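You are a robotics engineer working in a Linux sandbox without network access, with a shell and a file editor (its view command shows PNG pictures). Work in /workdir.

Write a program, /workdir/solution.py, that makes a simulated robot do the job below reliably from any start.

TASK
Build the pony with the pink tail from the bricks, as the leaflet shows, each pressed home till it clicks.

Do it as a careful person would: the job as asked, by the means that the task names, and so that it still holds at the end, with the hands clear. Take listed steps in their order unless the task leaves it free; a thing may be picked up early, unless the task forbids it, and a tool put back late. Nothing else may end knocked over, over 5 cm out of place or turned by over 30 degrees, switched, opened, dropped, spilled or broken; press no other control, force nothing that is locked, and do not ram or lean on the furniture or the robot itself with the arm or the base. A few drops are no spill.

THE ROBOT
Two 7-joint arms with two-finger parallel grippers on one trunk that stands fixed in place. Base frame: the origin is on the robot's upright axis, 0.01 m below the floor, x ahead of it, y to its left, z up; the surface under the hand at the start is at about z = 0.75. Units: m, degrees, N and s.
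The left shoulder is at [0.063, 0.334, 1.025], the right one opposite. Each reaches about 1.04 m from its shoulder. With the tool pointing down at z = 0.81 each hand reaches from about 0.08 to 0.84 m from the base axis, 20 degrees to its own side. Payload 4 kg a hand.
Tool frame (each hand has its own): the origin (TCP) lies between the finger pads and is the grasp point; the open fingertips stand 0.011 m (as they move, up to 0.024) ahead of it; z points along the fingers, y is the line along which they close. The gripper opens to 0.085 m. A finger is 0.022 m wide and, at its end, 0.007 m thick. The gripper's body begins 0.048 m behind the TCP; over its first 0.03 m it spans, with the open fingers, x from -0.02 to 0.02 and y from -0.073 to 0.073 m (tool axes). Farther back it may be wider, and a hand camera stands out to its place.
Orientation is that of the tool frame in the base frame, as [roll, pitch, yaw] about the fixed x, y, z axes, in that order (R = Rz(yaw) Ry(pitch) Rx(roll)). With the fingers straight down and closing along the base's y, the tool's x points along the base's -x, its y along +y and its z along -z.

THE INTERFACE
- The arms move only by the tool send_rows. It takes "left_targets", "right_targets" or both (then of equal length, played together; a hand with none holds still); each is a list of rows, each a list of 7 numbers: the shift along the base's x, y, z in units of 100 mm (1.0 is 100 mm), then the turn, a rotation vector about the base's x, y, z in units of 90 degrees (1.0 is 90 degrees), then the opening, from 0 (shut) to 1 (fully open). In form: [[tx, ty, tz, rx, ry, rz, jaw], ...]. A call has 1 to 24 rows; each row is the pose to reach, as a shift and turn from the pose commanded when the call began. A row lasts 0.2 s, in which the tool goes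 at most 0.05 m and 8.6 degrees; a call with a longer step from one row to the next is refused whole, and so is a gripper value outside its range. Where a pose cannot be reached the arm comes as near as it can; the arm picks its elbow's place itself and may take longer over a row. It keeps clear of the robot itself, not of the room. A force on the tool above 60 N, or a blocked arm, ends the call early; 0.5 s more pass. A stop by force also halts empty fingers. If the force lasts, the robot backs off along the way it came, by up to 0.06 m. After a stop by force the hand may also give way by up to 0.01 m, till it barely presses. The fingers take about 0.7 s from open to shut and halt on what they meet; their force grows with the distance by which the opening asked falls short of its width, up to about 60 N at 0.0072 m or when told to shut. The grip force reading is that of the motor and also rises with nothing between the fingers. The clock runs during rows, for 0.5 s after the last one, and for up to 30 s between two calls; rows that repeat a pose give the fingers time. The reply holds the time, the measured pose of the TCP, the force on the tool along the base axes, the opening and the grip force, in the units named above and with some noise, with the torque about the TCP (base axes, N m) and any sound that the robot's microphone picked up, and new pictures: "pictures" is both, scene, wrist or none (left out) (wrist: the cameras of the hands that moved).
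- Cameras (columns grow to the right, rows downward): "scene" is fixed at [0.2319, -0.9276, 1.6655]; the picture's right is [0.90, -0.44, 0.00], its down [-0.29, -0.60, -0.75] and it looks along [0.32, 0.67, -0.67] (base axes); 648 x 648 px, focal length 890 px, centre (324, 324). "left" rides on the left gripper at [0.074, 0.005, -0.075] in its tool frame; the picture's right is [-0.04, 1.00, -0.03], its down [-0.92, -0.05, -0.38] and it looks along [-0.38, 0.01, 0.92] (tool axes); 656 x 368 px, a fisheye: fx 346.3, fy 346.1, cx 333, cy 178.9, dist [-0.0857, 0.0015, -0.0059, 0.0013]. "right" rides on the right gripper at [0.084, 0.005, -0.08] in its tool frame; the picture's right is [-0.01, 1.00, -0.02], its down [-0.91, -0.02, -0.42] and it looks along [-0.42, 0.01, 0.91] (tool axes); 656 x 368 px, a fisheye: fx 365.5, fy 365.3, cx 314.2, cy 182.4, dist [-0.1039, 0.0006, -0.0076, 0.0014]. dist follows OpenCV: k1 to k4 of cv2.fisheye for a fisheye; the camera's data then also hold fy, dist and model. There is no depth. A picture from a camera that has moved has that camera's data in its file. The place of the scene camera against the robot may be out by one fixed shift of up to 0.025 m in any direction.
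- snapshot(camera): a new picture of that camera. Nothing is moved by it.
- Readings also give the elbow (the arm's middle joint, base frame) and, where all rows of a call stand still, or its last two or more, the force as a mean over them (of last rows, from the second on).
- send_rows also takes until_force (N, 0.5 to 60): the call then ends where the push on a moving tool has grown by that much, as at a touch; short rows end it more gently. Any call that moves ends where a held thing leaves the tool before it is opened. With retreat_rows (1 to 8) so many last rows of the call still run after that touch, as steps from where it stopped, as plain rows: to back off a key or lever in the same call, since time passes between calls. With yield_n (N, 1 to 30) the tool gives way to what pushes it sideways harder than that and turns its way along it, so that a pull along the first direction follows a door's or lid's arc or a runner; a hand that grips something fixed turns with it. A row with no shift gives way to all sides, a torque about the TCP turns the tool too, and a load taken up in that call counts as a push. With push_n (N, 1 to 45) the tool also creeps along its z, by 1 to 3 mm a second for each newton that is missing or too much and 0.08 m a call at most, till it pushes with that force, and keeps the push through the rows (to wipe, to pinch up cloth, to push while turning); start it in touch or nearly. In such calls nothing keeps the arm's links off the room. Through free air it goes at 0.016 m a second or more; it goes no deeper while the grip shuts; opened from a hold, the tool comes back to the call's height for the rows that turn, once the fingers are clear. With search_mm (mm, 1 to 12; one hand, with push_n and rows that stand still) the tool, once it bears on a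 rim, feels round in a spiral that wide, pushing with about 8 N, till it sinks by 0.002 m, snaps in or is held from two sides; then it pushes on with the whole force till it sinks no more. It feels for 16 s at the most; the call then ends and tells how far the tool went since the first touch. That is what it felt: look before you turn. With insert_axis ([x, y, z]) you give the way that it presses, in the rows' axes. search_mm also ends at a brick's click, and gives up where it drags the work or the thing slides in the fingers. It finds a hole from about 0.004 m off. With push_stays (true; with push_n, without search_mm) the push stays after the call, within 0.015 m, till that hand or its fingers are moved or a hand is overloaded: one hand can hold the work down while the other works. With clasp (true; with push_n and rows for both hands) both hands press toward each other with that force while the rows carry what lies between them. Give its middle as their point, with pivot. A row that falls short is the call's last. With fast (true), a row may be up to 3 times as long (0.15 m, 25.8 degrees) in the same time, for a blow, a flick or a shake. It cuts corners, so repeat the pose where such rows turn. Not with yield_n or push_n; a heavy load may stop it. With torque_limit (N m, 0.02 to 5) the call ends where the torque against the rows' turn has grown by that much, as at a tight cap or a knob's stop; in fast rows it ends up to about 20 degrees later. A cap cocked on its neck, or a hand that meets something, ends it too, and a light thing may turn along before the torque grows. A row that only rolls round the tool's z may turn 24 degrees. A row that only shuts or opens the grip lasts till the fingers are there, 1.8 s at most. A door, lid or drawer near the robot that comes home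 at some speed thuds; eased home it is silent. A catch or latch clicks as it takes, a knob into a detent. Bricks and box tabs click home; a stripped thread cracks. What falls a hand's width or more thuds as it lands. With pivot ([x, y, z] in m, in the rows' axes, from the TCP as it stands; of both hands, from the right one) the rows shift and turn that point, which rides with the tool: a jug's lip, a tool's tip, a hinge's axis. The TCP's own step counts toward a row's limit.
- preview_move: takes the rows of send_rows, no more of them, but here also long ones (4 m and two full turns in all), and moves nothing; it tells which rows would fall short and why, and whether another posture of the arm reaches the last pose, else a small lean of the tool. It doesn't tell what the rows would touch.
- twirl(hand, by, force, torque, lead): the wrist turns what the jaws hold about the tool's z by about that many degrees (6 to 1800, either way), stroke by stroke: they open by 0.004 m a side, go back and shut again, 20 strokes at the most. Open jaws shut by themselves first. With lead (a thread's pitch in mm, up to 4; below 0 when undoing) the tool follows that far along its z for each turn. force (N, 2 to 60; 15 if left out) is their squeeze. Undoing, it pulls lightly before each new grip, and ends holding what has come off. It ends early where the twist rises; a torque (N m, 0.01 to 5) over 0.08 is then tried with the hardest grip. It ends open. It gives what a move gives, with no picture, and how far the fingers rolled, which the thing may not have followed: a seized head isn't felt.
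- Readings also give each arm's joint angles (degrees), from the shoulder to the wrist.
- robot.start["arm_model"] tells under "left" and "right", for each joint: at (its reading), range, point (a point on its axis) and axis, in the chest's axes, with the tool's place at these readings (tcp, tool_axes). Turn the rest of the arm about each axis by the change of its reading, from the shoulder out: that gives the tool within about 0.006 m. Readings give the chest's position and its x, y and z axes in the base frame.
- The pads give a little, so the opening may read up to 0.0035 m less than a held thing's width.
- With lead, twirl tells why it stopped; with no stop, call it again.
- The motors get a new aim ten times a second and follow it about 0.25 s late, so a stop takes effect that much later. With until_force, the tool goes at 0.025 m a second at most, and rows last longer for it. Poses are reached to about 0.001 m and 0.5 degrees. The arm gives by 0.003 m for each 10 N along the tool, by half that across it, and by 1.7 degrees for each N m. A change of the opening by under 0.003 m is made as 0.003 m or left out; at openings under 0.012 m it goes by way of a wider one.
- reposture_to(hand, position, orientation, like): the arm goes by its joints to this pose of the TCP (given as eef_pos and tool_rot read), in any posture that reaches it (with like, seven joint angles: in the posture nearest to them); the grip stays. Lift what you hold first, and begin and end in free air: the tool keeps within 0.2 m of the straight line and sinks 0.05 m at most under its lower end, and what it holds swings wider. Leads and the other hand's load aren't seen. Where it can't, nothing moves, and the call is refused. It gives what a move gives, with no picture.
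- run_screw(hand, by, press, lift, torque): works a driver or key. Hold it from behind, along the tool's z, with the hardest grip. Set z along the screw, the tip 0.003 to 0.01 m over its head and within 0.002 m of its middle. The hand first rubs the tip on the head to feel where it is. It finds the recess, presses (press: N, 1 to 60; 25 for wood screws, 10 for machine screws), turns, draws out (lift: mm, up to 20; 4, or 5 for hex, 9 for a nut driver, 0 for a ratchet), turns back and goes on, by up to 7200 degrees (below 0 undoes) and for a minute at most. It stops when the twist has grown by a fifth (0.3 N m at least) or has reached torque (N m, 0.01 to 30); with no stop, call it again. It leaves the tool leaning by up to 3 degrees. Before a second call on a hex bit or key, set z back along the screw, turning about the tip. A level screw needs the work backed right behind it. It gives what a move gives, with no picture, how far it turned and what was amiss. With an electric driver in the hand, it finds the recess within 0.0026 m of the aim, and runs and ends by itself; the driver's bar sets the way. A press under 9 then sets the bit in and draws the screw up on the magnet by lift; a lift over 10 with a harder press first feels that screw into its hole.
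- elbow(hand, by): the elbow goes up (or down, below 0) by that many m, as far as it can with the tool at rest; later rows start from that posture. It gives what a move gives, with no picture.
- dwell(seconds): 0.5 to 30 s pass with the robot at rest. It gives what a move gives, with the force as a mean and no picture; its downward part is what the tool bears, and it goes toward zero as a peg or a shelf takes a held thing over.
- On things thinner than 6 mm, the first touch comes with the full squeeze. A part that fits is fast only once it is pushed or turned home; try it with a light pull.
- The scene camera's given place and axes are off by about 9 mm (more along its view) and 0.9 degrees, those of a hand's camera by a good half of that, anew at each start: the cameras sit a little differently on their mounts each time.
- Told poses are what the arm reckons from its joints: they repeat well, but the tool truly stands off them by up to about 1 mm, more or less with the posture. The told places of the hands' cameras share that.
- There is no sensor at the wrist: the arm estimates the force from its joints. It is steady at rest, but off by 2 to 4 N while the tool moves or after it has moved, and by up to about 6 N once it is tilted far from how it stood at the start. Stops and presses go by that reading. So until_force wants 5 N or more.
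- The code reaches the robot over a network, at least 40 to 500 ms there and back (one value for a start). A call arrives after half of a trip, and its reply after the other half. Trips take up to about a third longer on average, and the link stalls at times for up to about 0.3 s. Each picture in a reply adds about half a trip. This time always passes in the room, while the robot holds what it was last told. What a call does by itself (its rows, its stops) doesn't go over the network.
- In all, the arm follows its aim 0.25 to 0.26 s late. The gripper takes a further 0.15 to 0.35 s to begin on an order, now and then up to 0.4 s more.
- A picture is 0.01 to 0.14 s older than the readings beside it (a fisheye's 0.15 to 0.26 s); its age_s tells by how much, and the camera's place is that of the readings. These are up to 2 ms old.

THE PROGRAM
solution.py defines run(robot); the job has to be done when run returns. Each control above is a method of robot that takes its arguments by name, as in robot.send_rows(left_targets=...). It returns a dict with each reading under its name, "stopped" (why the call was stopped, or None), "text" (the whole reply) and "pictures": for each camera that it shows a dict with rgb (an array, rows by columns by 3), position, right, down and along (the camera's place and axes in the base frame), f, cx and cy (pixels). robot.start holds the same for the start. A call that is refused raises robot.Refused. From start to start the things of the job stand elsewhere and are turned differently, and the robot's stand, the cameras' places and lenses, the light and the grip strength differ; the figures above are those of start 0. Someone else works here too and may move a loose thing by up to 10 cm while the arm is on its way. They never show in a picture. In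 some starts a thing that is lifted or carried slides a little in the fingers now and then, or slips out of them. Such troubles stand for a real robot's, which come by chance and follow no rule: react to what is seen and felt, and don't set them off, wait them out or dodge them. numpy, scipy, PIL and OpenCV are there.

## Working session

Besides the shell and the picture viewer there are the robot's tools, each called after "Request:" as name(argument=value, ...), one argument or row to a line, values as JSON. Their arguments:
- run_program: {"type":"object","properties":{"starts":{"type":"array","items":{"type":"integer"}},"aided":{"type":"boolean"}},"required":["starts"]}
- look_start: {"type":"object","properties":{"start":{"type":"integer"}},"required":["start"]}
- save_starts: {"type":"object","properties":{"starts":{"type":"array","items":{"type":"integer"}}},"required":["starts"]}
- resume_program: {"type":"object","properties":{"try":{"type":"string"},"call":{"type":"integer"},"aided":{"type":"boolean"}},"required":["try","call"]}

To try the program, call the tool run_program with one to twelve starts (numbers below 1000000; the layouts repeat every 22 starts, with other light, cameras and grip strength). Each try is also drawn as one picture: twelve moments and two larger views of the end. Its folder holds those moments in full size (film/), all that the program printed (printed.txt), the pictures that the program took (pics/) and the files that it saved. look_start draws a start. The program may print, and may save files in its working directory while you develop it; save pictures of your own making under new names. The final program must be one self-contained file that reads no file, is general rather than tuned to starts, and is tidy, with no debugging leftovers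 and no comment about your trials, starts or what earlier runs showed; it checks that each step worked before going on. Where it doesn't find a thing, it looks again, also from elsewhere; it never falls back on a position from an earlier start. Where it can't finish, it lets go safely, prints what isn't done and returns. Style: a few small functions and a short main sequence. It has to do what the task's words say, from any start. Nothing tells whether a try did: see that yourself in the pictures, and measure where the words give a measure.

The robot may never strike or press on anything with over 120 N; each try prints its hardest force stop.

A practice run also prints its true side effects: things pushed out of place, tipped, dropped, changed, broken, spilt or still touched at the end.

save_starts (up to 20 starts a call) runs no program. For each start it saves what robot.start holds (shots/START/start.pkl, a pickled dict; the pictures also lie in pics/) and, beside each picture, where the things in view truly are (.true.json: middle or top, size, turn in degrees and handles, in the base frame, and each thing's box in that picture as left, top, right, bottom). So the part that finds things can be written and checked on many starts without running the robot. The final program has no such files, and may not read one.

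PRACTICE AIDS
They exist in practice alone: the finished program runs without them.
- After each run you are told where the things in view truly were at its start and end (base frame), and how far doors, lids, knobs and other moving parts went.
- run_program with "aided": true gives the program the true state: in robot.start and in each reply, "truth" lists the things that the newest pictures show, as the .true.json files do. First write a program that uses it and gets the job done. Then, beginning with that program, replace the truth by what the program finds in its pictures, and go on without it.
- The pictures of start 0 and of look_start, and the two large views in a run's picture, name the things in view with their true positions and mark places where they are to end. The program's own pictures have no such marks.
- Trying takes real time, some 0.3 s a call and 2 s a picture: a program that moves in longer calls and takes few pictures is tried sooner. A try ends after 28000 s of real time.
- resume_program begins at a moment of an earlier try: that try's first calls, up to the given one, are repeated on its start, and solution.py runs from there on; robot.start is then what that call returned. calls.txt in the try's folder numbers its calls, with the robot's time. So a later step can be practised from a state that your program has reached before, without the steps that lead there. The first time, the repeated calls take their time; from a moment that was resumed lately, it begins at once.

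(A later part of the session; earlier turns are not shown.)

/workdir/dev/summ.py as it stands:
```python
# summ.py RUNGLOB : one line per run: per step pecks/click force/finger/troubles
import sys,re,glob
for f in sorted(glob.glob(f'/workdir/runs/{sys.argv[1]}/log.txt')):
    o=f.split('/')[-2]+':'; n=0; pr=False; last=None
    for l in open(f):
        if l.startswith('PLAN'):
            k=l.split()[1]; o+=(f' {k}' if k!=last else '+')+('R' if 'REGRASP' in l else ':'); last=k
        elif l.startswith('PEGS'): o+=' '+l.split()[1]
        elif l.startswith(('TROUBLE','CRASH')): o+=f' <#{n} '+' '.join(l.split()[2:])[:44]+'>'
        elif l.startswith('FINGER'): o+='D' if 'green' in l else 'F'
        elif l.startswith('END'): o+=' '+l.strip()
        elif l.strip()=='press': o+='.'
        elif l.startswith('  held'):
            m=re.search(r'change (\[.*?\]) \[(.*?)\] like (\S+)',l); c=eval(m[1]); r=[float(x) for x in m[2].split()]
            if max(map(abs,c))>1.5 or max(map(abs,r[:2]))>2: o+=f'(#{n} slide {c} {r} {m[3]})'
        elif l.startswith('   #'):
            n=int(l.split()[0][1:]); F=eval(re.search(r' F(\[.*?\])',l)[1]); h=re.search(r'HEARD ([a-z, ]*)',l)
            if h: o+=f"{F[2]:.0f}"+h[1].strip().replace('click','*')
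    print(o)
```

Request:
run_program(
  starts=[11,14,16,17,20,21,22,23,24,25,26,27],
  aided=true,
)

```text
start 11: the program ran to its end; ended at 1014 s after 498 calls; force stops 0; side effects: none; picture: runs/020_start11/film.png
truly, at the start (base frame, m): green base plate middle [0.689, 0.039, 0.75], turned -55.0 degrees; purple two-by-two brick middle [0.762, -0.324, 0.757], turned 85.0 degrees; purple two-by-two brick middle [0.575, 0.197, 0.757], turned 67.0 degrees; pink round brick middle [0.826, 0.255, 0.757], turned 88.0 degrees; white two-by-two brick middle [0.748, -0.255, 0.757], turned -95.0 degrees; white two-by-two brick middle [0.739, -0.159, 0.757], turned -77.0 degrees; pink round brick middle [0.573, -0.203, 0.757], turned 119.0 degrees; white two-by-six brick middle [0.634, 0.225, 0.757], turned 107.0 degrees; pink two-by-two sloped brick middle [0.697, -0.106, 0.757], turned -79.0 degrees; white two-by-two sloped brick middle [0.773, 0.204, 0.757], turned -59.0 degrees; teal two-by-two building plate middle [0.711, 0.297, 0.75], turned 113.0 degrees; white two-by-two brick middle [0.585, -0.136, 0.757], turned 114.0 degrees; yellow two-by-two building tile middle [0.632, 0.309, 0.748], turned -84.0 degrees; white two-by-two brick middle [0.839, 0.312, 0.757], turned 63.0 degrees; white two-by-three brick middle [0.872, 0.204, 0.757], turned -79.0 degrees; pink two-by-two sloped brick middle [0.804, -0.207, 0.757], turned -62.0 degrees
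truly, at the end (base frame, m): green base plate middle [0.636, -0.009, 0.75], turned -77.0 degrees; purple two-by-two brick middle [0.646, -0.056, 0.763], turned 103.0 degrees; purple two-by-two brick middle [0.632, 0.006, 0.763], turned -77.0 degrees; pink round brick middle [0.625, 0.038, 0.782], turned 13.0 degrees; white two-by-two brick middle [0.646, -0.056, 0.84], turned -77.0 degrees; white two-by-two brick middle [0.646, -0.056, 0.821], turned -77.0 degrees; pink round brick middle [0.625, 0.038, 0.763], turned 103.0 degrees; white two-by-six brick middle [0.639, -0.025, 0.801], turned 103.0 degrees; pink two-by-two sloped brick middle [0.625, 0.038, 0.801], turned 103.0 degrees; white two-by-two sloped brick middle [0.632, 0.006, 0.821], turned 103.0 degrees; teal two-by-two building plate middle [0.639, -0.025, 0.814], turned 13.0 degrees; white two-by-two brick middle [0.632, 0.006, 0.782], turned 103.0 degrees; yellow two-by-two building tile middle [0.639, -0.025, 0.818], turned -167.0 degrees; white two-by-two brick middle [0.646, -0.056, 0.782], turned 13.0 degrees; white two-by-three brick middle [0.648, -0.064, 0.859], turned -77.0 degrees; pink two-by-two sloped brick middle [0.646, -0.056, 0.878], turned 103.0 degrees

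start 14: the program ran to its end; ended at 998 s after 497 calls; force stops 0; side effects: none; picture: runs/020_start14/film.png
truly, at the start (base frame, m): green base plate middle [0.708, -0.04, 0.745], turned -84.0 degrees; purple two-by-two brick middle [0.742, -0.282, 0.751], turned 76.0 degrees; purple two-by-two brick middle [0.776, 0.141, 0.751], turned 116.0 degrees; pink round brick middle [0.846, 0.251, 0.751], turned 116.0 degrees; white two-by-two brick middle [0.605, 0.265, 0.751], turned -49.0 degrees; white two-by-two brick middle [0.81, 0.048, 0.751], turned -79.0 degrees; pink round brick middle [0.854, 0.153, 0.751], turned 107.0 degrees; white two-by-six brick middle [0.625, 0.127, 0.751], turned 86.0 degrees; pink two-by-two sloped brick middle [0.572, -0.111, 0.751], turned -114.0 degrees; white two-by-two sloped brick middle [0.691, -0.394, 0.751], turned -91.0 degrees; teal two-by-two building plate middle [0.784, 0.259, 0.745], turned 107.0 degrees; white two-by-two brick middle [0.823, -0.331, 0.751], turned 57.0 degrees; yellow two-by-two building tile middle [0.728, 0.107, 0.743], turned -87.0 degrees; white two-by-two brick middle [0.56, -0.286, 0.751], turned 109.0 degrees; white two-by-three brick middle [0.573, -0.358, 0.751], turned 33.0 degrees; pink two-by-two sloped brick middle [0.535, -0.167, 0.751], turned -102.0 degrees
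truly, at the end (base frame, m): green base plate middle [0.68, -0.047, 0.745], turned -91.0 degrees; purple two-by-two brick middle [0.679, -0.095, 0.758], turned 89.0 degrees; purple two-by-two brick middle [0.68, -0.031, 0.758], turned -1.0 degrees; pink round brick middle [0.68, 0.001, 0.758], turned 89.0 degrees; white two-by-two brick middle [0.68, -0.031, 0.777], turned -91.0 degrees; white two-by-two brick middle [0.679, -0.095, 0.834], turned -91.0 degrees; pink round brick middle [0.68, 0.001, 0.777], turned -1.0 degrees; white two-by-six brick middle [0.679, -0.063, 0.796], turned 89.0 degrees; pink two-by-two sloped brick middle [0.68, 0.001, 0.796], turned 89.0 degrees; white two-by-two sloped brick middle [0.68, -0.031, 0.815], turned 89.0 degrees; teal two-by-two building plate middle [0.679, -0.063, 0.809], turned -1.0 degrees; white two-by-two brick middle [0.679, -0.095, 0.777], turned 89.0 degrees; yellow two-by-two building tile middle [0.679, -0.063, 0.813], turned 179.0 degrees; white two-by-two brick middle [0.679, -0.095, 0.815], turned 89.0 degrees; white two-by-three brick middle [0.678, -0.103, 0.854], turned 89.0 degrees; pink two-by-two sloped brick middle [0.678, -0.095, 0.873], turned 89.0 degrees
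Trying again: the fingers missed the white 2x2 brick.
Trying again: the yellow 1x1 round brick slipped out of the fingers.

start 16: the program ran to its end; ended at 1041 s after 537 calls; force stops 0; side effects: none; picture: runs/020_start16/film.png
truly, at the start (base frame, m): green base plate middle [0.738, -0.086, 0.736], turned -99.0 degrees; purple two-by-two brick middle [0.65, -0.227, 0.742], turned 100.0 degrees; purple two-by-two brick middle [0.567, -0.372, 0.742], turned 110.0 degrees; pink round brick middle [0.814, -0.342, 0.742], turned 109.0 degrees; white two-by-two brick middle [0.609, 0.21, 0.742], turned -117.0 degrees; white two-by-two brick middle [0.608, -0.304, 0.742], turned -84.0 degrees; pink round brick middle [0.539, -0.231, 0.742], turned 65.0 degrees; white two-by-six brick middle [0.594, -0.013, 0.742], turned 76.0 degrees; pink two-by-two sloped brick middle [0.833, 0.179, 0.742], turned -79.0 degrees; white two-by-two sloped brick middle [0.738, -0.317, 0.742], turned -93.0 degrees; teal two-by-two building plate middle [0.721, 0.154, 0.736], turned 61.0 degrees; white two-by-two brick middle [0.744, 0.222, 0.742], turned 75.0 degrees; yellow two-by-two building tile middle [0.696, 0.24, 0.734], turned -118.0 degrees; white two-by-two brick middle [0.637, -0.157, 0.742], turned 80.0 degrees; white two-by-three brick middle [0.73, -0.214, 0.742], turned -108.0 degrees; pink two-by-two sloped brick middle [0.777, 0.098, 0.742], turned -80.0 degrees
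truly, at the end (base frame, m): green base plate middle [0.735, -0.088, 0.736], turned -97.0 degrees; purple two-by-two brick middle [0.737, -0.072, 0.748], turned 173.0 degrees; purple two-by-two brick middle [0.729, -0.135, 0.748], turned 173.0 degrees; pink round brick middle [0.741, -0.04, 0.768], turned 173.0 degrees; white two-by-two brick middle [0.729, -0.135, 0.806], turned -97.0 degrees; white two-by-two brick middle [0.729, -0.135, 0.768], turned -97.0 degrees; pink round brick middle [0.741, -0.04, 0.748], turned 83.0 degrees; white two-by-six brick middle [0.733, -0.104, 0.787], turned 83.0 degrees; pink two-by-two sloped brick middle [0.729, -0.135, 0.864], turned 83.0 degrees; white two-by-two sloped brick middle [0.737, -0.072, 0.806], turned 83.0 degrees; teal two-by-two building plate middle [0.733, -0.104, 0.8], turned 83.0 degrees; white two-by-two brick middle [0.729, -0.135, 0.825], turned 83.0 degrees; yellow two-by-two building tile middle [0.733, -0.104, 0.804], turned -97.0 degrees; white two-by-two brick middle [0.737, -0.072, 0.768], turned 173.0 degrees; white two-by-three brick middle [0.728, -0.143, 0.845], turned -97.0 degrees; pink two-by-two sloped brick middle [0.741, -0.04, 0.787], turned 83.0 degrees
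Trying again: the fingers missed the pink round brick.

start 17: the program ran to its end; ended at 893 s after 448 calls; force stops 0; side effects: none; picture: runs/020_start17/film.png
truly, at the start (base frame, m): green base plate middle [0.726, -0.054, 0.744], turned -102.0 degrees; purple two-by-two brick middle [0.9, 0.167, 0.75], turned 104.0 degrees; purple two-by-two brick middle [0.655, -0.158, 0.75], turned 96.0 degrees; pink round brick middle [0.708, -0.172, 0.75], turned 85.0 degrees; white two-by-two brick middle [0.763, -0.337, 0.75], turned -124.0 degrees; white two-by-two brick middle [0.677, -0.325, 0.75], turned -70.0 degrees; pink round brick middle [0.671, -0.239, 0.75], turned 135.0 degrees; white two-by-six brick middle [0.64, 0.169, 0.75], turned 73.0 degrees; pink two-by-two sloped brick middle [0.72, -0.247, 0.75], turned -101.0 degrees; white two-by-two sloped brick middle [0.542, 0.123, 0.75], turned -94.0 degrees; teal two-by-two building plate middle [0.696, 0.287, 0.744], turned 83.0 degrees; white two-by-two brick middle [0.542, 0.01, 0.75], turned 111.0 degrees; yellow two-by-two building tile middle [0.726, 0.211, 0.742], turned -108.0 degrees; white two-by-two brick middle [0.582, -0.225, 0.75], turned 138.0 degrees; white two-by-three brick middle [0.529, -0.181, 0.75], turned -91.0 degrees; pink two-by-two sloped brick middle [0.844, 0.305, 0.75], turned -65.0 degrees
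truly, at the end (base frame, m): green base plate middle [0.726, -0.054, 0.744], turned -102.0 degrees; purple two-by-two brick middle [0.9, 0.167, 0.75], turned 104.0 degrees; purple two-by-two brick middle [0.73, -0.038, 0.757], turned 168.0 degrees; pink round brick middle [0.736, -0.007, 0.757], turned 78.0 degrees; white two-by-two brick middle [0.763, -0.337, 0.75], turned -124.0 degrees; white two-by-two brick middle [0.677, -0.325, 0.75], turned -70.0 degrees; pink round brick middle [0.671, -0.239, 0.75], turned 135.0 degrees; white two-by-six brick middle [0.64, 0.169, 0.75], turned 73.0 degrees; pink two-by-two sloped brick middle [0.72, -0.247, 0.75], turned -101.0 degrees; white two-by-two sloped brick middle [0.542, 0.123, 0.75], turned -94.0 degrees; teal two-by-two building plate middle [0.696, 0.287, 0.744], turned 83.0 degrees; white two-by-two brick middle [0.542, 0.01, 0.75], turned 111.0 degrees; yellow two-by-two building tile middle [0.726, 0.211, 0.742], turned -108.0 degrees; white two-by-two brick middle [0.582, -0.225, 0.75], turned 138.0 degrees; white two-by-three brick middle [0.529, -0.181, 0.75], turned -91.0 degrees; pink two-by-two sloped brick middle [0.844, 0.305, 0.75], turned -65.0 degrees
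Trying again: no grip brings the purple 2x2 brick to its seat.
Trying again: no grip brings the purple 2x2 brick to its seat.
Trying again: no grip brings the purple 2x2 brick to its seat.
Trying again: no grip brings the purple 2x2 brick to its seat.
Trying again: no grip brings the purple 2x2 brick to its seat.
Trying again: no grip brings the purple 2x2 brick to its seat.
Trying again: no grip brings the purple 2x2 brick to its seat.
Trying again: no grip brings the purple 2x2 brick to its seat.
Trying again: no grip brings the purple 2x2 brick to its seat.
Trying again: no grip brings the purple 2x2 brick to its seat.
Trying again: no grip brings the purple 2x2 brick to its seat.
Trying again: no grip brings the purple 2x2 brick to its seat.
Trying again: no grip brings the purple 2x2 brick to its seat.
Trying again: no grip brings the purple 2x2 brick to its seat.
The pony isn't finished: the purple 2x2 brick couldn't be put on.

start 20: the program ran to its end; ended at 1045 s after 516 calls; force stops 0; side effects: none; picture: runs/020_start20/film.png
truly, at the start (base frame, m): green base plate middle [0.724, 0.022, 0.753], turned -69.0 degrees; purple two-by-two brick middle [0.737, 0.194, 0.76], turned 127.0 degrees; purple two-by-two brick middle [0.665, -0.127, 0.76], turned 68.0 degrees; pink round brick middle [0.759, -0.114, 0.76], turned 92.0 degrees; white two-by-two brick middle [0.756, -0.29, 0.76], turned -70.0 degrees; white two-by-two brick middle [0.569, -0.156, 0.76], turned -102.0 degrees; pink round brick middle [0.759, -0.199, 0.76], turned 87.0 degrees; white two-by-six brick middle [0.626, 0.23, 0.76], turned 100.0 degrees; pink two-by-two sloped brick middle [0.667, -0.265, 0.76], turned -137.0 degrees; white two-by-two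 sloped brick middle [0.803, 0.321, 0.76], turned -58.0 degrees; teal two-by-two building plate middle [0.738, 0.33, 0.753], turned 73.0 degrees; white two-by-two brick middle [0.637, 0.355, 0.76], turned 107.0 degrees; yellow two-by-two building tile middle [0.538, 0.256, 0.751], turned -117.0 degrees; white two-by-two brick middle [0.658, -0.196, 0.76], turned 87.0 degrees; white two-by-three brick middle [0.674, 0.148, 0.76], turned 78.0 degrees; pink two-by-two sloped brick middle [0.619, -0.101, 0.76], turned -45.0 degrees
truly, at the end (base frame, m): green base plate middle [0.68, 0.003, 0.753], turned -86.0 degrees; purple two-by-two brick middle [0.684, -0.045, 0.766], turned 4.0 degrees; purple two-by-two brick middle [0.679, 0.019, 0.766], turned 4.0 degrees; pink round brick middle [0.676, 0.05, 0.785], turned 95.0 degrees; white two-by-two brick middle [0.684, -0.045, 0.843], turned 5.0 degrees; white two-by-two brick middle [0.679, 0.019, 0.785], turned -175.0 degrees; pink round brick middle [0.676, 0.05, 0.766], turned 95.0 degrees; white two-by-six brick middle [0.681, -0.013, 0.805], turned 95.0 degrees; pink two-by-two sloped brick middle [0.676, 0.051, 0.805], turned 94.0 degrees; white two-by-two sloped brick middle [0.679, 0.019, 0.824], turned 95.0 degrees; teal two-by-two building plate middle [0.681, -0.013, 0.817], turned 4.0 degrees; white two-by-two brick middle [0.684, -0.045, 0.824], turned 5.0 degrees; yellow two-by-two building tile middle [0.681, -0.013, 0.822], turned -176.0 degrees; white two-by-two brick middle [0.684, -0.045, 0.785], turned 95.0 degrees; white two-by-three brick middle [0.685, -0.053, 0.862], turned 94.0 degrees; pink two-by-two sloped brick middle [0.684, -0.045, 0.881], turned 95.0 degrees
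Trying again: the fingers missed the pink slope.

start 21: the program ran to its end; ended at 975 s after 501 calls; force stops 0; side effects: none; picture: runs/020_start21/film.png
truly, at the start (base frame, m): green base plate middle [0.681, -0.048, 0.746], turned -77.0 degrees; purple two-by-two brick middle [0.859, -0.174, 0.752], turned 97.0 degrees; purple two-by-two brick middle [0.727, -0.164, 0.752], turned 74.0 degrees; pink round brick middle [0.82, 0.087, 0.752], turned 76.0 degrees; white two-by-two brick middle [0.741, -0.354, 0.752], turned -120.0 degrees; white two-by-two brick middle [0.537, -0.235, 0.752], turned -114.0 degrees; pink round brick middle [0.706, -0.264, 0.752], turned 79.0 degrees; white two-by-six brick middle [0.654, 0.127, 0.752], turned 79.0 degrees; pink two-by-two sloped brick middle [0.721, 0.271, 0.752], turned -74.0 degrees; white two-by-two sloped brick middle [0.682, -0.368, 0.752], turned -120.0 degrees; teal two-by-two building plate middle [0.656, 0.268, 0.746], turned 86.0 degrees; white two-by-two brick middle [0.808, 0.174, 0.752], turned 119.0 degrees; yellow two-by-two building tile middle [0.713, 0.137, 0.743], turned -112.0 degrees; white two-by-two brick middle [0.642, -0.267, 0.752], turned 100.0 degrees; white two-by-three brick middle [0.771, -0.211, 0.752], turned -115.0 degrees; pink two-by-two sloped brick middle [0.549, 0.198, 0.752], turned -107.0 degrees
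truly, at the end (base frame, m): green base plate middle [0.659, -0.058, 0.746], turned -86.0 degrees; purple two-by-two brick middle [0.663, -0.105, 0.758], turned 94.0 degrees; purple two-by-two brick middle [0.658, -0.042, 0.758], turned 4.0 degrees; pink round brick middle [0.656, -0.01, 0.778], turned 4.0 degrees; white two-by-two brick middle [0.663, -0.105, 0.835], turned -85.0 degrees; white two-by-two brick middle [0.658, -0.042, 0.778], turned -176.0 degrees; pink round brick middle [0.656, -0.01, 0.758], turned 94.0 degrees; white two-by-six brick middle [0.661, -0.073, 0.797], turned 94.0 degrees; pink two-by-two sloped brick middle [0.663, -0.105, 0.874], turned 95.0 degrees; white two-by-two sloped brick middle [0.658, -0.042, 0.816], turned 94.0 degrees; teal two-by-two building plate middle [0.661, -0.073, 0.81], turned 4.0 degrees; white two-by-two brick middle [0.663, -0.105, 0.816], turned 5.0 degrees; yellow two-by-two building tile middle [0.661, -0.073, 0.814], turned 94.0 degrees; white two-by-two brick middle [0.663, -0.105, 0.778], turned 94.0 degrees; white two-by-three brick middle [0.664, -0.113, 0.854], turned -86.0 degrees; pink two-by-two sloped brick middle [0.656, -0.01, 0.797], turned 94.0 degrees

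start 22: the program ran to its end; ended at 432 s after 207 calls; force stops 0; side effects: none; picture: runs/020_start22/film.png
truly, at the start (base frame, m): green base plate middle [0.673, -0.129, 0.755], turned -108.0 degrees; purple two-by-two brick middle [0.603, 0.186, 0.762], turned 122.0 degrees; purple two-by-two brick middle [0.729, 0.243, 0.762], turned 70.0 degrees; pink round brick middle [0.536, -0.188, 0.762], turned 96.0 degrees; white two-by-two brick middle [0.687, -0.253, 0.762], turned -85.0 degrees; white two-by-two brick middle [0.523, 0.147, 0.762], turned -86.0 degrees; pink round brick middle [0.71, 0.042, 0.762], turned 78.0 degrees; white two-by-six brick middle [0.661, 0.125, 0.762], turned 79.0 degrees; pink two-by-two sloped brick middle [0.607, -0.391, 0.762], turned -87.0 degrees; white two-by-two sloped brick middle [0.531, -0.288, 0.762], turned -75.0 degrees; teal two-by-two building plate middle [0.714, 0.099, 0.755], turned 55.0 degrees; white two-by-two brick middle [0.513, -0.387, 0.762], turned 64.0 degrees; yellow two-by-two building tile middle [0.658, 0.029, 0.753], turned -78.0 degrees; white two-by-two brick middle [0.835, 0.226, 0.762], turned 91.0 degrees; white two-by-three brick middle [0.534, 0.088, 0.762], turned 175.0 degrees; pink two-by-two sloped brick middle [0.669, 0.227, 0.762], turned -98.0 degrees
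truly, at the end (base frame, m): green base plate middle [0.673, -0.129, 0.755], turned -108.0 degrees; purple two-by-two brick middle [0.677, -0.113, 0.768], turned 162.0 degrees; purple two-by-two brick middle [0.658, -0.174, 0.768], turned 72.0 degrees; pink round brick middle [0.49, -0.159, 0.766], turned 51.0 degrees; white two-by-two brick middle [0.687, -0.253, 0.762], turned -85.0 degrees; white two-by-two brick middle [0.523, 0.147, 0.762], turned -86.0 degrees; pink round brick middle [0.687, -0.083, 0.768], turned -17.0 degrees; white two-by-six brick middle [0.661, 0.125, 0.762], turned 79.0 degrees; pink two-by-two sloped brick middle [0.607, -0.391, 0.762], turned -87.0 degrees; white two-by-two sloped brick middle [0.531, -0.288, 0.762], turned -75.0 degrees; teal two-by-two building plate middle [0.714, 0.099, 0.755], turned 55.0 degrees; white two-by-two brick middle [0.513, -0.387, 0.762], turned 64.0 degrees; yellow two-by-two building tile middle [0.658, 0.029, 0.753], turned -78.0 degrees; white two-by-two brick middle [0.835, 0.226, 0.762], turned 91.0 degrees; white two-by-three brick middle [0.534, 0.088, 0.762], turned 175.0 degrees; pink two-by-two sloped brick middle [0.669, 0.227, 0.762], turned -98.0 degrees
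Trying again: the pink round brick slipped out of the fingers.

start 23: the program ran to its end; ended at 1056 s after 497 calls; force stops 0; side effects: none; picture: runs/020_start23/film.png
truly, at the start (base frame, m): green base plate middle [0.684, 0.017, 0.736], turned -95.0 degrees; purple two-by-two brick middle [0.505, 0.315, 0.743], turned 96.0 degrees; purple two-by-two brick middle [0.859, -0.251, 0.743], turned 115.0 degrees; pink round brick middle [0.538, -0.156, 0.743], turned 99.0 degrees; white two-by-two brick middle [0.656, -0.129, 0.743], turned -39.0 degrees; white two-by-two brick middle [0.811, -0.084, 0.743], turned -89.0 degrees; pink round brick middle [0.562, -0.083, 0.743], turned 127.0 degrees; white two-by-six brick middle [0.629, 0.175, 0.743], turned 80.0 degrees; pink two-by-two sloped brick middle [0.543, 0.189, 0.743], turned -81.0 degrees; white two-by-two sloped brick middle [0.768, 0.226, 0.743], turned -82.0 degrees; teal two-by-two building plate middle [0.649, 0.284, 0.736], turned 109.0 degrees; white two-by-two brick middle [0.697, 0.163, 0.743], turned 81.0 degrees; yellow two-by-two building tile middle [0.753, 0.14, 0.734], turned -85.0 degrees; white two-by-two brick middle [0.586, -0.199, 0.743], turned 58.0 degrees; white two-by-three brick middle [0.789, -0.293, 0.743], turned -84.0 degrees; pink two-by-two sloped brick middle [0.82, -0.148, 0.743], turned -107.0 degrees
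truly, at the end (base frame, m): green base plate middle [0.684, 0.018, 0.736], turned -94.0 degrees; purple two-by-two brick middle [0.68, -0.03, 0.749], turned 86.0 degrees; purple two-by-two brick middle [0.685, 0.034, 0.749], turned 175.0 degrees; pink round brick middle [0.688, 0.065, 0.768], turned 175.0 degrees; white two-by-two brick middle [0.686, 0.034, 0.768], turned -5.0 degrees; white two-by-two brick middle [0.681, -0.03, 0.807], turned -4.0 degrees; pink round brick middle [0.688, 0.065, 0.749], turned 175.0 degrees; white two-by-six brick middle [0.683, 0.002, 0.787], turned 86.0 degrees; pink two-by-two sloped brick middle [0.688, 0.065, 0.787], turned 86.0 degrees; white two-by-two sloped brick middle [0.686, 0.034, 0.807], turned 86.0 degrees; teal two-by-two building plate middle [0.683, 0.002, 0.8], turned 86.0 degrees; white two-by-two brick middle [0.681, -0.03, 0.826], turned 176.0 degrees; yellow two-by-two building tile middle [0.683, 0.002, 0.805], turned 176.0 degrees; white two-by-two brick middle [0.681, -0.03, 0.768], turned 85.0 degrees; white two-by-three brick middle [0.68, -0.038, 0.845], turned -94.0 degrees; pink two-by-two sloped brick middle [0.681, -0.03, 0.864], turned 86.0 degrees
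Trying again: the blue 1x1 round brick slipped out of the fingers.

start 24: the program ran to its end; ended at 937 s after 497 calls; force stops 0; side effects: none; picture: runs/020_start24/film.png
truly, at the start (base frame, m): green base plate middle [0.663, -0.081, 0.751], turned -89.0 degrees; purple two-by-two brick middle [0.595, -0.367, 0.757], turned 86.0 degrees; purple two-by-two brick middle [0.684, 0.196, 0.757], turned 94.0 degrees; pink round brick middle [0.749, -0.342, 0.757], turned 82.0 degrees; white two-by-two brick middle [0.529, 0.124, 0.757], turned -79.0 degrees; white two-by-two brick middle [0.542, -0.129, 0.757], turned -101.0 degrees; pink round brick middle [0.665, -0.26, 0.757], turned 84.0 degrees; white two-by-six brick middle [0.575, 0.012, 0.757], turned 65.0 degrees; pink two-by-two sloped brick middle [0.632, 0.131, 0.757], turned -91.0 degrees; white two-by-two sloped brick middle [0.7, -0.219, 0.757], turned -77.0 degrees; teal two-by-two building plate middle [0.784, 0.162, 0.751], turned 101.0 degrees; white two-by-two brick middle [0.712, 0.081, 0.757], turned 38.0 degrees; yellow two-by-two building tile middle [0.688, 0.259, 0.749], turned -78.0 degrees; white two-by-two brick middle [0.622, -0.417, 0.757], turned 88.0 degrees; white two-by-three brick middle [0.577, -0.288, 0.757], turned -101.0 degrees; pink two-by-two sloped brick middle [0.764, 0.112, 0.757], turned -86.0 degrees
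truly, at the end (base frame, m): green base plate middle [0.659, -0.082, 0.751], turned -89.0 degrees; purple two-by-two brick middle [0.66, -0.13, 0.764], turned 91.0 degrees; purple two-by-two brick middle [0.659, -0.066, 0.764], turned 1.0 degrees; pink round brick middle [0.658, -0.034, 0.764], turned 91.0 degrees; white two-by-two brick middle [0.659, -0.066, 0.783], turned 1.0 degrees; white two-by-two brick middle [0.66, -0.13, 0.783], turned -89.0 degrees; pink round brick middle [0.658, -0.034, 0.783], turned 91.0 degrees; white two-by-six brick middle [0.659, -0.098, 0.802], turned 91.0 degrees; pink two-by-two sloped brick middle [0.658, -0.034, 0.802], turned 91.0 degrees; white two-by-two sloped brick middle [0.659, -0.066, 0.822], turned 91.0 degrees; teal two-by-two building plate middle [0.659, -0.098, 0.815], turned 91.0 degrees; white two-by-two brick middle [0.66, -0.13, 0.841], turned 1.0 degrees; yellow two-by-two building tile middle [0.659, -0.098, 0.819], turned -179.0 degrees; white two-by-two brick middle [0.66, -0.13, 0.821], turned -179.0 degrees; white two-by-three brick middle [0.66, -0.138, 0.86], turned -89.0 degrees; pink two-by-two sloped brick middle [0.66, -0.13, 0.879], turned 91.0 degrees
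Trying again: the fingers missed the purple 2x2 brick.

start 25: the program ran to its end; ended at 834 s after 408 calls; force stops 0; side effects: none; picture: runs/020_start25/film.png
truly, at the start (base frame, m): green base plate middle [0.686, -0.086, 0.736], turned -86.0 degrees; purple two-by-two brick middle [0.529, -0.095, 0.743], turned 71.0 degrees; purple two-by-two brick middle [0.755, 0.229, 0.743], turned 88.0 degrees; pink round brick middle [0.54, -0.014, 0.743], turned 89.0 degrees; white two-by-two brick middle [0.522, -0.4, 0.743], turned -43.0 degrees; white two-by-two brick middle [0.681, -0.231, 0.743], turned -98.0 degrees; pink round brick middle [0.737, -0.291, 0.743], turned 123.0 degrees; white two-by-six brick middle [0.672, 0.092, 0.743], turned 71.0 degrees; pink two-by-two sloped brick middle [0.535, -0.268, 0.743], turned -40.0 degrees; white two-by-two sloped brick middle [0.8, -0.032, 0.743], turned -91.0 degrees; teal two-by-two building plate middle [0.763, 0.148, 0.736], turned 133.0 degrees; white two-by-two brick middle [0.84, 0.147, 0.743], turned 101.0 degrees; yellow two-by-two building tile middle [0.709, 0.183, 0.734], turned -129.0 degrees; white two-by-two brick middle [0.583, -0.171, 0.743], turned 75.0 degrees; white two-by-three brick middle [0.755, -0.205, 0.743], turned -175.0 degrees; pink two-by-two sloped brick middle [0.771, -0.38, 0.743], turned -123.0 degrees
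truly, at the end (base frame, m): green base plate middle [0.671, -0.088, 0.736], turned -86.0 degrees; purple two-by-two brick middle [0.67, -0.072, 0.749], turned 4.0 degrees; purple two-by-two brick middle [0.674, -0.136, 0.749], turned 94.0 degrees; pink round brick middle [0.668, -0.04, 0.749], turned 4.0 degrees; white two-by-two brick middle [0.675, -0.136, 0.807], turned 94.0 degrees; white two-by-two brick middle [0.674, -0.136, 0.768], turned -86.0 degrees; pink round brick middle [0.668, -0.04, 0.768], turned -176.0 degrees; white two-by-six brick middle [0.672, -0.104, 0.787], turned 94.0 degrees; pink two-by-two sloped brick middle [0.668, -0.04, 0.787], turned 94.0 degrees; white two-by-two sloped brick middle [0.67, -0.072, 0.807], turned 94.0 degrees; teal two-by-two building plate middle [0.672, -0.104, 0.8], turned 94.0 degrees; white two-by-two brick middle [0.675, -0.136, 0.826], turned 94.0 degrees; yellow two-by-two building tile middle [0.672, -0.104, 0.805], turned 94.0 degrees; white two-by-two brick middle [0.67, -0.072, 0.768], turned -176.0 degrees; white two-by-three brick middle [0.675, -0.144, 0.845], turned 94.0 degrees; pink two-by-two sloped brick middle [0.675, -0.136, 0.864], turned 94.0 degrees

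start 26: the program ran to its end; ended at 940 s after 484 calls; force stops 0; side effects: none; picture: runs/020_start26/film.png
truly, at the start (base frame, m): green base plate middle [0.719, 0.037, 0.743], turned -85.0 degrees; purple two-by-two brick middle [0.549, 0.284, 0.75], turned 97.0 degrees; purple two-by-two brick middle [0.845, -0.238, 0.75], turned 71.0 degrees; pink round brick middle [0.786, 0.25, 0.75], turned 92.0 degrees; white two-by-two brick middle [0.742, -0.285, 0.75], turned -87.0 degrees; white two-by-two brick middle [0.677, -0.104, 0.75], turned -71.0 degrees; pink round brick middle [0.559, -0.23, 0.75], turned 76.0 degrees; white two-by-six brick middle [0.556, 0.062, 0.75], turned 72.0 degrees; pink two-by-two sloped brick middle [0.714, -0.191, 0.75], turned -82.0 degrees; white two-by-two sloped brick middle [0.633, 0.251, 0.75], turned -62.0 degrees; teal two-by-two building plate middle [0.631, 0.098, 0.743], turned 109.0 degrees; white two-by-two brick middle [0.784, 0.334, 0.75], turned 124.0 degrees; yellow two-by-two building tile middle [0.674, 0.289, 0.741], turned -86.0 degrees; white two-by-two brick middle [0.629, -0.32, 0.75], turned 104.0 degrees; white two-by-three brick middle [0.827, 0.123, 0.75], turned -79.0 degrees; pink two-by-two sloped brick middle [0.615, -0.06, 0.75], turned -60.0 degrees
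truly, at the end (base frame, m): green base plate middle [0.688, 0.034, 0.743], turned -92.0 degrees; purple two-by-two brick middle [0.689, 0.05, 0.756], turned -2.0 degrees; purple two-by-two brick middle [0.687, -0.014, 0.756], turned 88.0 degrees; pink round brick middle [0.69, 0.082, 0.775], turned -2.0 degrees; white two-by-two brick middle [0.687, -0.014, 0.775], turned -92.0 degrees; white two-by-two brick middle [0.687, -0.014, 0.814], turned -92.0 degrees; pink round brick middle [0.69, 0.082, 0.756], turned 88.0 degrees; white two-by-six brick middle [0.688, 0.018, 0.795], turned 88.0 degrees; pink two-by-two sloped brick middle [0.687, -0.014, 0.872], turned 88.0 degrees; white two-by-two sloped brick middle [0.689, 0.05, 0.814], turned 88.0 degrees; teal two-by-two building plate middle [0.688, 0.018, 0.808], turned -2.0 degrees; white two-by-two brick middle [0.689, 0.05, 0.776], turned -2.0 degrees; yellow two-by-two building tile middle [0.688, 0.018, 0.812], turned 179.0 degrees; white two-by-two brick middle [0.687, -0.014, 0.833], turned 88.0 degrees; white two-by-three brick middle [0.687, -0.022, 0.852], turned -91.0 degrees; pink two-by-two sloped brick middle [0.69, 0.082, 0.795], turned 88.0 degrees
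Trying again: the white 2x6 brick slipped out of the fingers.
Trying again: the white 2x2 brick slipped out of the fingers.

start 27: the program ran to its end; ended at 1272 s after 624 calls; force stops 0; side effects: none; picture: runs/020_start27/film.png
truly, at the start (base frame, m): green base plate middle [0.682, -0.032, 0.741], turned -97.0 degrees; purple two-by-two brick middle [0.689, -0.324, 0.747], turned 87.0 degrees; purple two-by-two brick middle [0.602, -0.254, 0.747], turned 89.0 degrees; pink round brick middle [0.749, -0.246, 0.747], turned 70.0 degrees; white two-by-two brick middle [0.552, -0.183, 0.747], turned -81.0 degrees; white two-by-two brick middle [0.829, 0.259, 0.747], turned -127.0 degrees; pink round brick middle [0.534, 0.139, 0.747], turned 95.0 degrees; white two-by-six brick middle [0.645, 0.148, 0.747], turned 83.0 degrees; pink two-by-two sloped brick middle [0.728, 0.135, 0.747], turned -93.0 degrees; white two-by-two sloped brick middle [0.752, -0.296, 0.747], turned -97.0 degrees; teal two-by-two building plate middle [0.733, 0.221, 0.741], turned 96.0 degrees; white two-by-two brick middle [0.813, 0.158, 0.747], turned 97.0 degrees; yellow two-by-two building tile middle [0.555, 0.19, 0.739], turned -73.0 degrees; white two-by-two brick middle [0.683, -0.248, 0.747], turned 104.0 degrees; white two-by-three brick middle [0.566, -0.104, 0.747], turned 88.0 degrees; pink two-by-two sloped brick middle [0.548, 0.284, 0.747], turned -80.0 degrees
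truly, at the end (base frame, m): green base plate middle [0.681, -0.045, 0.741], turned -96.0 degrees; purple two-by-two brick middle [0.676, -0.092, 0.754], turned 84.0 degrees; purple two-by-two brick middle [0.683, -0.029, 0.754], turned 174.0 degrees; pink round brick middle [0.687, 0.003, 0.773], turned 84.0 degrees; white two-by-two brick middle [0.683, -0.029, 0.773], turned -6.0 degrees; white two-by-two brick middle [0.676, -0.092, 0.83], turned -97.0 degrees; pink round brick middle [0.687, 0.003, 0.754], turned -6.0 degrees; white two-by-six brick middle [0.68, -0.061, 0.792], turned 84.0 degrees; pink two-by-two sloped brick middle [0.676, -0.092, 0.869], turned 83.0 degrees; white two-by-two sloped brick middle [0.683, -0.029, 0.811], turned 84.0 degrees; teal two-by-two building plate middle [0.68, -0.061, 0.805], turned -6.0 degrees; white two-by-two brick middle [0.676, -0.092, 0.773], turned 84.0 degrees; yellow two-by-two building tile middle [0.68, -0.061, 0.809], turned -96.0 degrees; white two-by-two brick middle [0.676, -0.092, 0.811], turned -97.0 degrees; white two-by-three brick middle [0.675, -0.1, 0.85], turned 83.0 degrees; pink two-by-two sloped brick middle [0.687, 0.003, 0.792], turned 84.0 degrees
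Trying again: the yellow 1x1 round brick doesn't go onto its studs.
```

```bash
cd /workdir && python dev/summ.py '020_*' && for s in 14 22 23 26; do echo == $s; grep -B4 "slipped" runs/020_start$s/log.txt | cut -c1-95; done
```

```text
020_start11: byyrr 0:.13* 1:.16* 2:.11* 3:.8* 4:.9* 5:.10* 6R+:.9* 7:.18* 8:.8* 9R+:.8* 10:.11* 11:.8* 12:.10* 13:..12* 14R+:.11* 15:.6* 16:.12*DDD 17:.8* 18:....7* 19:....6* END 908 s 106 pics
020_start14: rbryy 0:.11* 1:.10* 2:.11* 3:(#124 slide [1.3, 0.6, 1.2] [2.4, -0.1, -3.5] 0.66).12* 4:.9* 5:.8* 6:.10* 7:.13* 8:.11* 9:.9* 10:.10* 11: <#265 fingers missed the white 2x2 brick>+:.7* 12:.12* 13:.9* 14:..9* 15:.7* 16:.3*D 17:.7* 18:.6* 19: <#458 yellow 1x1 round brick slipped out of the fi> <#497 (most recent call last):> END 883 s 124 pics
020_start16: rybry 0:.12* 1:.13* 2:.13* 3: <#125 fingers missed the pink round brick>+:.13* 4:.12* 5:.21* 6R+:.13* 7:.32* 8:.12* 9:.13* 10:.14* 11:.9* 12:..F.18* 13:.15* 14R+:.16* 15:.....6* 16:.8* 17:..8* 18:.10* 19:.7* END 899 s 116 pics
020_start17: ryybr 0:.9* 1:.11* <#96 grip brings the purple 2x2 brick to its seat> <#136 grip brings the purple 2x2 brick to its seat> <#176 grip brings the purple 2x2 brick to its seat> <#216 grip brings the purple 2x2 brick to its seat> <#256 grip brings the purple 2x2 brick to its seat> <#296 grip brings the purple 2x2 brick to its seat> <#336 grip brings the purple 2x2 brick to its seat> <#348 grip brings the purple 2x2 brick to its seat> <#360 grip brings the purple 2x2 brick to its seat> <#372 grip brings the purple 2x2 brick to its seat> <#384 grip brings the purple 2x2 brick to its seat> <#396 grip brings the purple 2x2 brick to its seat> <#436 grip brings the purple 2x2 brick to its seat> <#448 grip brings the purple 2x2 brick to its seat> <#448 purple 2x2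 brick couldn't be put on> END 784 s 182 pics
020_start20: yrbyr 0:.13* 1:.13* 2:.14* 3:.12* 4:.16* 5:.17* 6R+: <#194 fingers missed the pink slope>+:.16* 7:.31* 8:.15* 9R+:..17* 10:.12* 11:.12* 12:.14* 13:.16* 14R+:.16* 15:.5* 16:.13*DD 17:.9* 18:.7* 19:..7* END 915 s 105 pics
020_start21: byyrr 0:.7* 1:.10* 2:.10* 3:.15* 4:.8* 5:.10* 6:..12* 7:.19* 8:.13* 9:...(#263 slide [3.9, 0.1, 1.0] [-0.0, 9.8, 0.1] 0.67).(#270 slide [-4.1, -0.3, -0.6] [0.0, -9.7, 0.2] 0.59).(#279 slide [4.3, -0.0, 0.8] [-0.0, 9.9, 0.0] 0.60).(#286 slide [-4.4, 0.2, -0.7] [0.0, -9.8, 0.0] 0.56).F.8* 10:.9* 11:.6* 12:.12* 13:.11* 14R+:.12* 15:.5* 16:.8*D 17:(#460 slide [-0.2, 2.3, -0.1] [-0.0, -0.1, -0.0] -0.04)(#462 slide [0.5, -2.0, 0.2] [0.0, 0.0, 0.0] 0.20).4* 18:.3* 19:.5* END 878 s 99 pics
020_start22: yrryb 0: <#71 pink round brick slipped out of the fingers>+:.12* 1:.11* 2:.16* <#207 (most recent call last):> END 430 s 71 pics
020_start23: yrryb 0:.11* 1:.16* 2:.14* 3:.9* 4:.16* 5:.14* 6:..15* 7:.25* 8:.16* 9R+:.16* 10:.17* 11:.11* 12:(#323 slide [-1.1, 0.2, -0.5] [-0.0, -19.9, 0.0] 0.76).(#328 slide [0.8, -0.3, 0.7] [-0.0, 19.8, 0.0] 0.86).14* 13:.14* 14R+:.21* 15:.6* 16:.15* 17:.8* 18:.9* 19: <#468 blue 1x1 round brick slipped out of the fing>+:.9* END 885 s 99 pics
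020_start24: bryyr 0:.9* 1:.9* 2: <#104 fingers missed the purple 2x2 brick>+:.11* 3:.13* 4:.11* 5:.14* 6:.12* 7:.24* 8:..12* 9:.12* 10:.15* 11:.12* 12:(#316 slide [-1.3, -0.1, 0.0] [-0.0, -10.1, 0.0] 0.72).F.11* 13:..12* 14R+:.14* 15:.10* 16:..13* 17:....5* 18:..3* 19:.2* END 861 s 103 pics
020_start25: yrryb 0:.3* 1:.9* 2:.7* 3:.7* 4:.6* 5:.7* 6:.8* 7:.13* 8:.9* 9R+:.7* 10:.7* 11:.8* 12:.15* 13:.7* 14:.4* 15:.2* 16:.4* 17:.3* 18:.5* 19:.4* END 729 s 89 pics
020_start26: yrbry 0:.7* 1:.8* 2:.7* 3:.6* 4:(#140 slide [-0.4, -0.8, 1.8] [0.0, 0.6, -0.1] 0.62).19* 5:.4* 6:.8* 7: <#195 white 2x6 brick slipped out of the fingers>+:.12* 8:.5* 9:.6* 10:.7* 11:0thud <#282 white 2x2 brick slipped out of the fingers>+:.8* 12:.F.12* 13:.8* 14:...8* 15:...4* 16:.12*D 17:.4* 18:.2* 19:.3* END 855 s 106 pics
020_start27: rbyry 0:.12* 1:.12* 2:.13* 3:.10* 4:...14* 5:.12* 6:.17* 7:.26* 8:.17* 9:.16* 10:.17* 11:.15* 12:.29* 13:.13* 14R+:.12* 15:.8* 16:.6* 17:..............(#504 slide [1.9, -2.5, 1.3] [0.0, 0.0, 0.0] 0.27).(#509 slide [-2.4, 2.4, -1.4] [-0.0, 0.0, -0.0] 0.41)... <#525 yellow 1x1 round brick doesn't go onto its s>+:....3* 18:....7* 19:.9* END 1108 s 123 pics
== 14
  held [-8.5, 1.3, 32.9] change [0.3, 1.3, 0.4] [ 0. -0.  0.] like 0.62
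  base [680.2, -48.1, 739.6] -90.69 change [-0.6, 0.2, 0.1] sup 0.64 seen 0.43
  seat 635.9 29.0 779.2
   #458 t928.9 send r {'until_force': 10} p[632.1, 31.2, 797.1] F[3.7, 0.8, 2.1] w0.0 j[58, 62,
TROUBLE the yellow 1x1 round brick slipped out of the fingers
== 22
   #68 t172.5 send l {'until_force': 12} p[536.1, -182.5, 782.4] F[1.5, 1.7, 2.4] w0.0452 j[18,
   #69 t174.1 send l {} p[535.6, -182.1, 782.1] F[1.2, 2.4, 3.0] w0.0316 j[18, 63, -37, 78, 14,
   #70 t176.5 send l {} p[531.5, -146.2, 846.1] F[1.0, -0.9, 0.3] w0.0316 j[12, 55, -41, 83, 12
   #71 t178.8 send l {} p[634.6, -77.4, 861.1] F[0.6, -0.6, 2.4] w0.0 j[45, 45, 12, 86, -2, 17,
TROUBLE the pink round brick slipped out of the fingers
== 23
   #465 t989.2 send l {} p[814.3, 349.1, 805.7] F[-1.2, 1.0, 0.3] w0.0291 j[-18, 62, -28, 60, 1
   #466 t991.7 send l {'until_force': 12} p[829.6, 340.8, 764.6] F[-1.0, 0.4, 0.1] w0.0291 j[-1
   #467 t993.5 send l {} p[828.8, 340.5, 763.9] F[-1.4, 1.1, 0.4] w0.0156 j[-16, 67, -26, 57, 1
   #468 t995.1 send l {} p[817.2, 347.6, 801.4] F[0.0, 0.5, -1.4] w0.0 j[-18, 63, -27, 60, 17, 
TROUBLE the blue 1x1 round brick slipped out of the fingers
== 26
   #192 t401.2 send l {} p[563.9, 82.8, 811.0] F[1.9, 1.9, -0.7] w0.0454 j[-10, 58, -42, 80, 12
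   #193 t403.6 send l {'until_force': 12} p[558.9, 67.1, 769.6] F[1.3, 1.8, 0.1] w0.0454 j[-7, 
   #194 t405.2 send l {} p[559.0, 67.2, 769.8] F[1.3, 2.0, 0.1] w0.0317 j[-7, 62, -41, 82, 13, 
   #195 t406.8 send l {} p[562.8, 81.2, 809.8] F[0.9, -0.7, -2.1] w0.0 j[-9, 58, -42, 81, 12, 5
TROUBLE the white 2x6 brick slipped out of the fingers
--
   #279 t561.0 send r {'until_force': 12} p[627.7, -314.1, 769.4] F[0.4, -2.8, 1.2] w0.0454 j[3
   #280 t562.6 send r {} p[627.4, -314.3, 770.2] F[0.2, -3.4, 0.9] w0.0317 j[31, 56, 29, 84, 3,
   #281 t565.0 send r {} p[620.7, -285.8, 838.8] F[-1.5, -3.0, -0.2] w0.0317 j[35, 50, 31, 82, 
   #282 t567.4 send r {} p[672.5, -73.5, 905.9] F[0.9, -0.8, 0.0] w0.0 j[37, 43, 12, 76, 14, 44
TROUBLE the white 2x2 brick slipped out of the fingers
```

```bash
cd /workdir && cat dev/pp.py; sed -n '/#457 /,/#470 /p' runs/020_start14/log.txt | cut -c1-200; python dev/pp.py 020_start14 457 470 1
```

```text
# pp.py RUN n0 n1 : montage of pictures taken in calls n0..n1, with fits
from common import *
M=load(sys.argv[1]); a,b=int(sys.argv[2]),int(sys.argv[3]); k=int(sys.argv[4]) if len(sys.argv)>4 else 1
ims=[]
for p in M:
    if a<=p['n']<=b:
        v=View(p,p.get('mount',np.eye(4)))
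        if k==1: im=p['rgb'].copy(); org=np.array([0,0])
        else:
            c=v.project(apply(p['tcp'],0.03*UP)).astype(int); w,h=328//k*2//2,184//k*2//2+20
            org=np.clip(c-[w,h],0,[656-2*w,368-2*h]); im=cv2.resize(p['rgb'][org[1]:org[1]+2*h,org[0]:org[0]+2*w],None,fx=k,fy=k,interpolation=cv2.INTER_CUBIC)
        if len(sys.argv)<=5:
            for name,pl,vp in p.get('fits',[]): draw(im,v,SH[name],pl,(255,0,255) if name!='base plate' else (255,255,0),k,org)
        cv2.putText(im,f"#{p['n']} {p['hand'][0]}",(5,20),0,0.6,(255,0,0),2); ims.append(im)
print(len(ims)); mont(ims,3 if len(ims)>4 else 2,'/workdir/m.png')
   #457 t925.6 send r {'pictures': 'wrist'} p[612.1, 42.4, 847.6] F[3.4, 1.5, 0.4] w0.0157 j[60, 57, 34, 64, -4, 55, -71] ez1.25  
  held [-8.5, 1.3, 32.9] change [0.3, 1.3, 0.4] [ 0. -0.  0.] like 0.62
  base [680.2, -48.1, 739.6] -90.69 change [-0.6, 0.2, 0.1] sup 0.64 seen 0.43
  seat 635.9 29.0 779.2
   #458 t928.9 send r {'until_force': 10} p[632.1, 31.2, 797.1] F[3.7, 0.8, 2.1] w0.0 j[58, 62, 32, 64, -4, 51, -71] ez1.22  STOP stopped in row 13 (right hand): the held thing left the tool; the comm
TROUBLE the yellow 1x1 round brick slipped out of the fingers
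   #459 t930.5 send r {} p[624.8, 35.6, 845.7] F[3.5, 0.8, 0.9] w0.0 j[58, 57, 33, 63, -3, 55, -70] ez1.25  
   #460 t932.5 send r {} p[619.7, -48.2, 980.4] F[1.9, 1.2, 1.2] w0.0 j[45, 33, 20, 80, 1, 48, -30] ez1.38  
   #461 t933.5 send r {'pictures': 'wrist'} p[619.7, -47.9, 979.9] F[2.0, 1.1, 1.4] w0.0 j[45, 33, 20, 80, 1, 48, -30] ez1.38  
  base [680.1, -47.4, 739.5] -90.69 change [0.1, -0.1, 0.0] sup 0.55 seen 0.50
   #462 t937.5 send r {} p[500.2, -450.4, 1000.1] F[2.7, 1.2, 1.8] w0.0 j[-4, 10, 20, 110, -18, 42, 34] ez1.44  
   #463 t940.2 repo r {} p[499.9, -450.2, 999.8] F[3.1, 1.5, 1.4] w0.0 j[-36, 11, -18, 109, -5, 40, 22] ez1.44  
   #464 t943.6 send l {} p[553.2, 84.0, 949.4] F[-0.4, 0.2, 0.9] w0.0248 j[25, 26, -12, 98, 29, 40, -55] ez1.40  
   #465 t944.6 send l {'pictures': 'wrist'} p[553.2, 84.4, 949.6] F[-0.4, 0.2, 0.9] w0.0248 j[25, 26, -12, 98, 29, 40, -55] ez1.40  
   #466 t946.2 send l {} p[623.1, 84.2, 949.3] F[0.3, 1.4, -1.0] w0.0248 j[20, 33, -14, 85, 28, 44, -48] ez1.38  
   #467 t947.2 send l {'pictures': 'wrist'} p[622.9, 84.2, 949.5] F[0.4, 1.9, -0.5] w0.0248 j[20, 33, -14, 86, 28, 44, -48] ez1.38  
   #468 t949.3 send l {} p[623.4, -36.0, 949.4] F[-0.6, 1.7, 1.0] w0.0248 j[34, 42, -12, 69, 29, 54, -55] ez1.34  
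   #469 t950.3 send l {'pictures': 'wrist'} p[623.4, -35.8, 949.7] F[-0.7, 1.6, 0.9] w0.0248 j[34, 42, -12, 69, 29, 54, -55] ez1.34  
   #470 t952.0 send l {} p[553.3, -35.6, 949.8] F[1.6, 2.4, 0.9] w0.0248 j[37, 35, -12, 82, 32, 51, -64] ez1.37  
5
```

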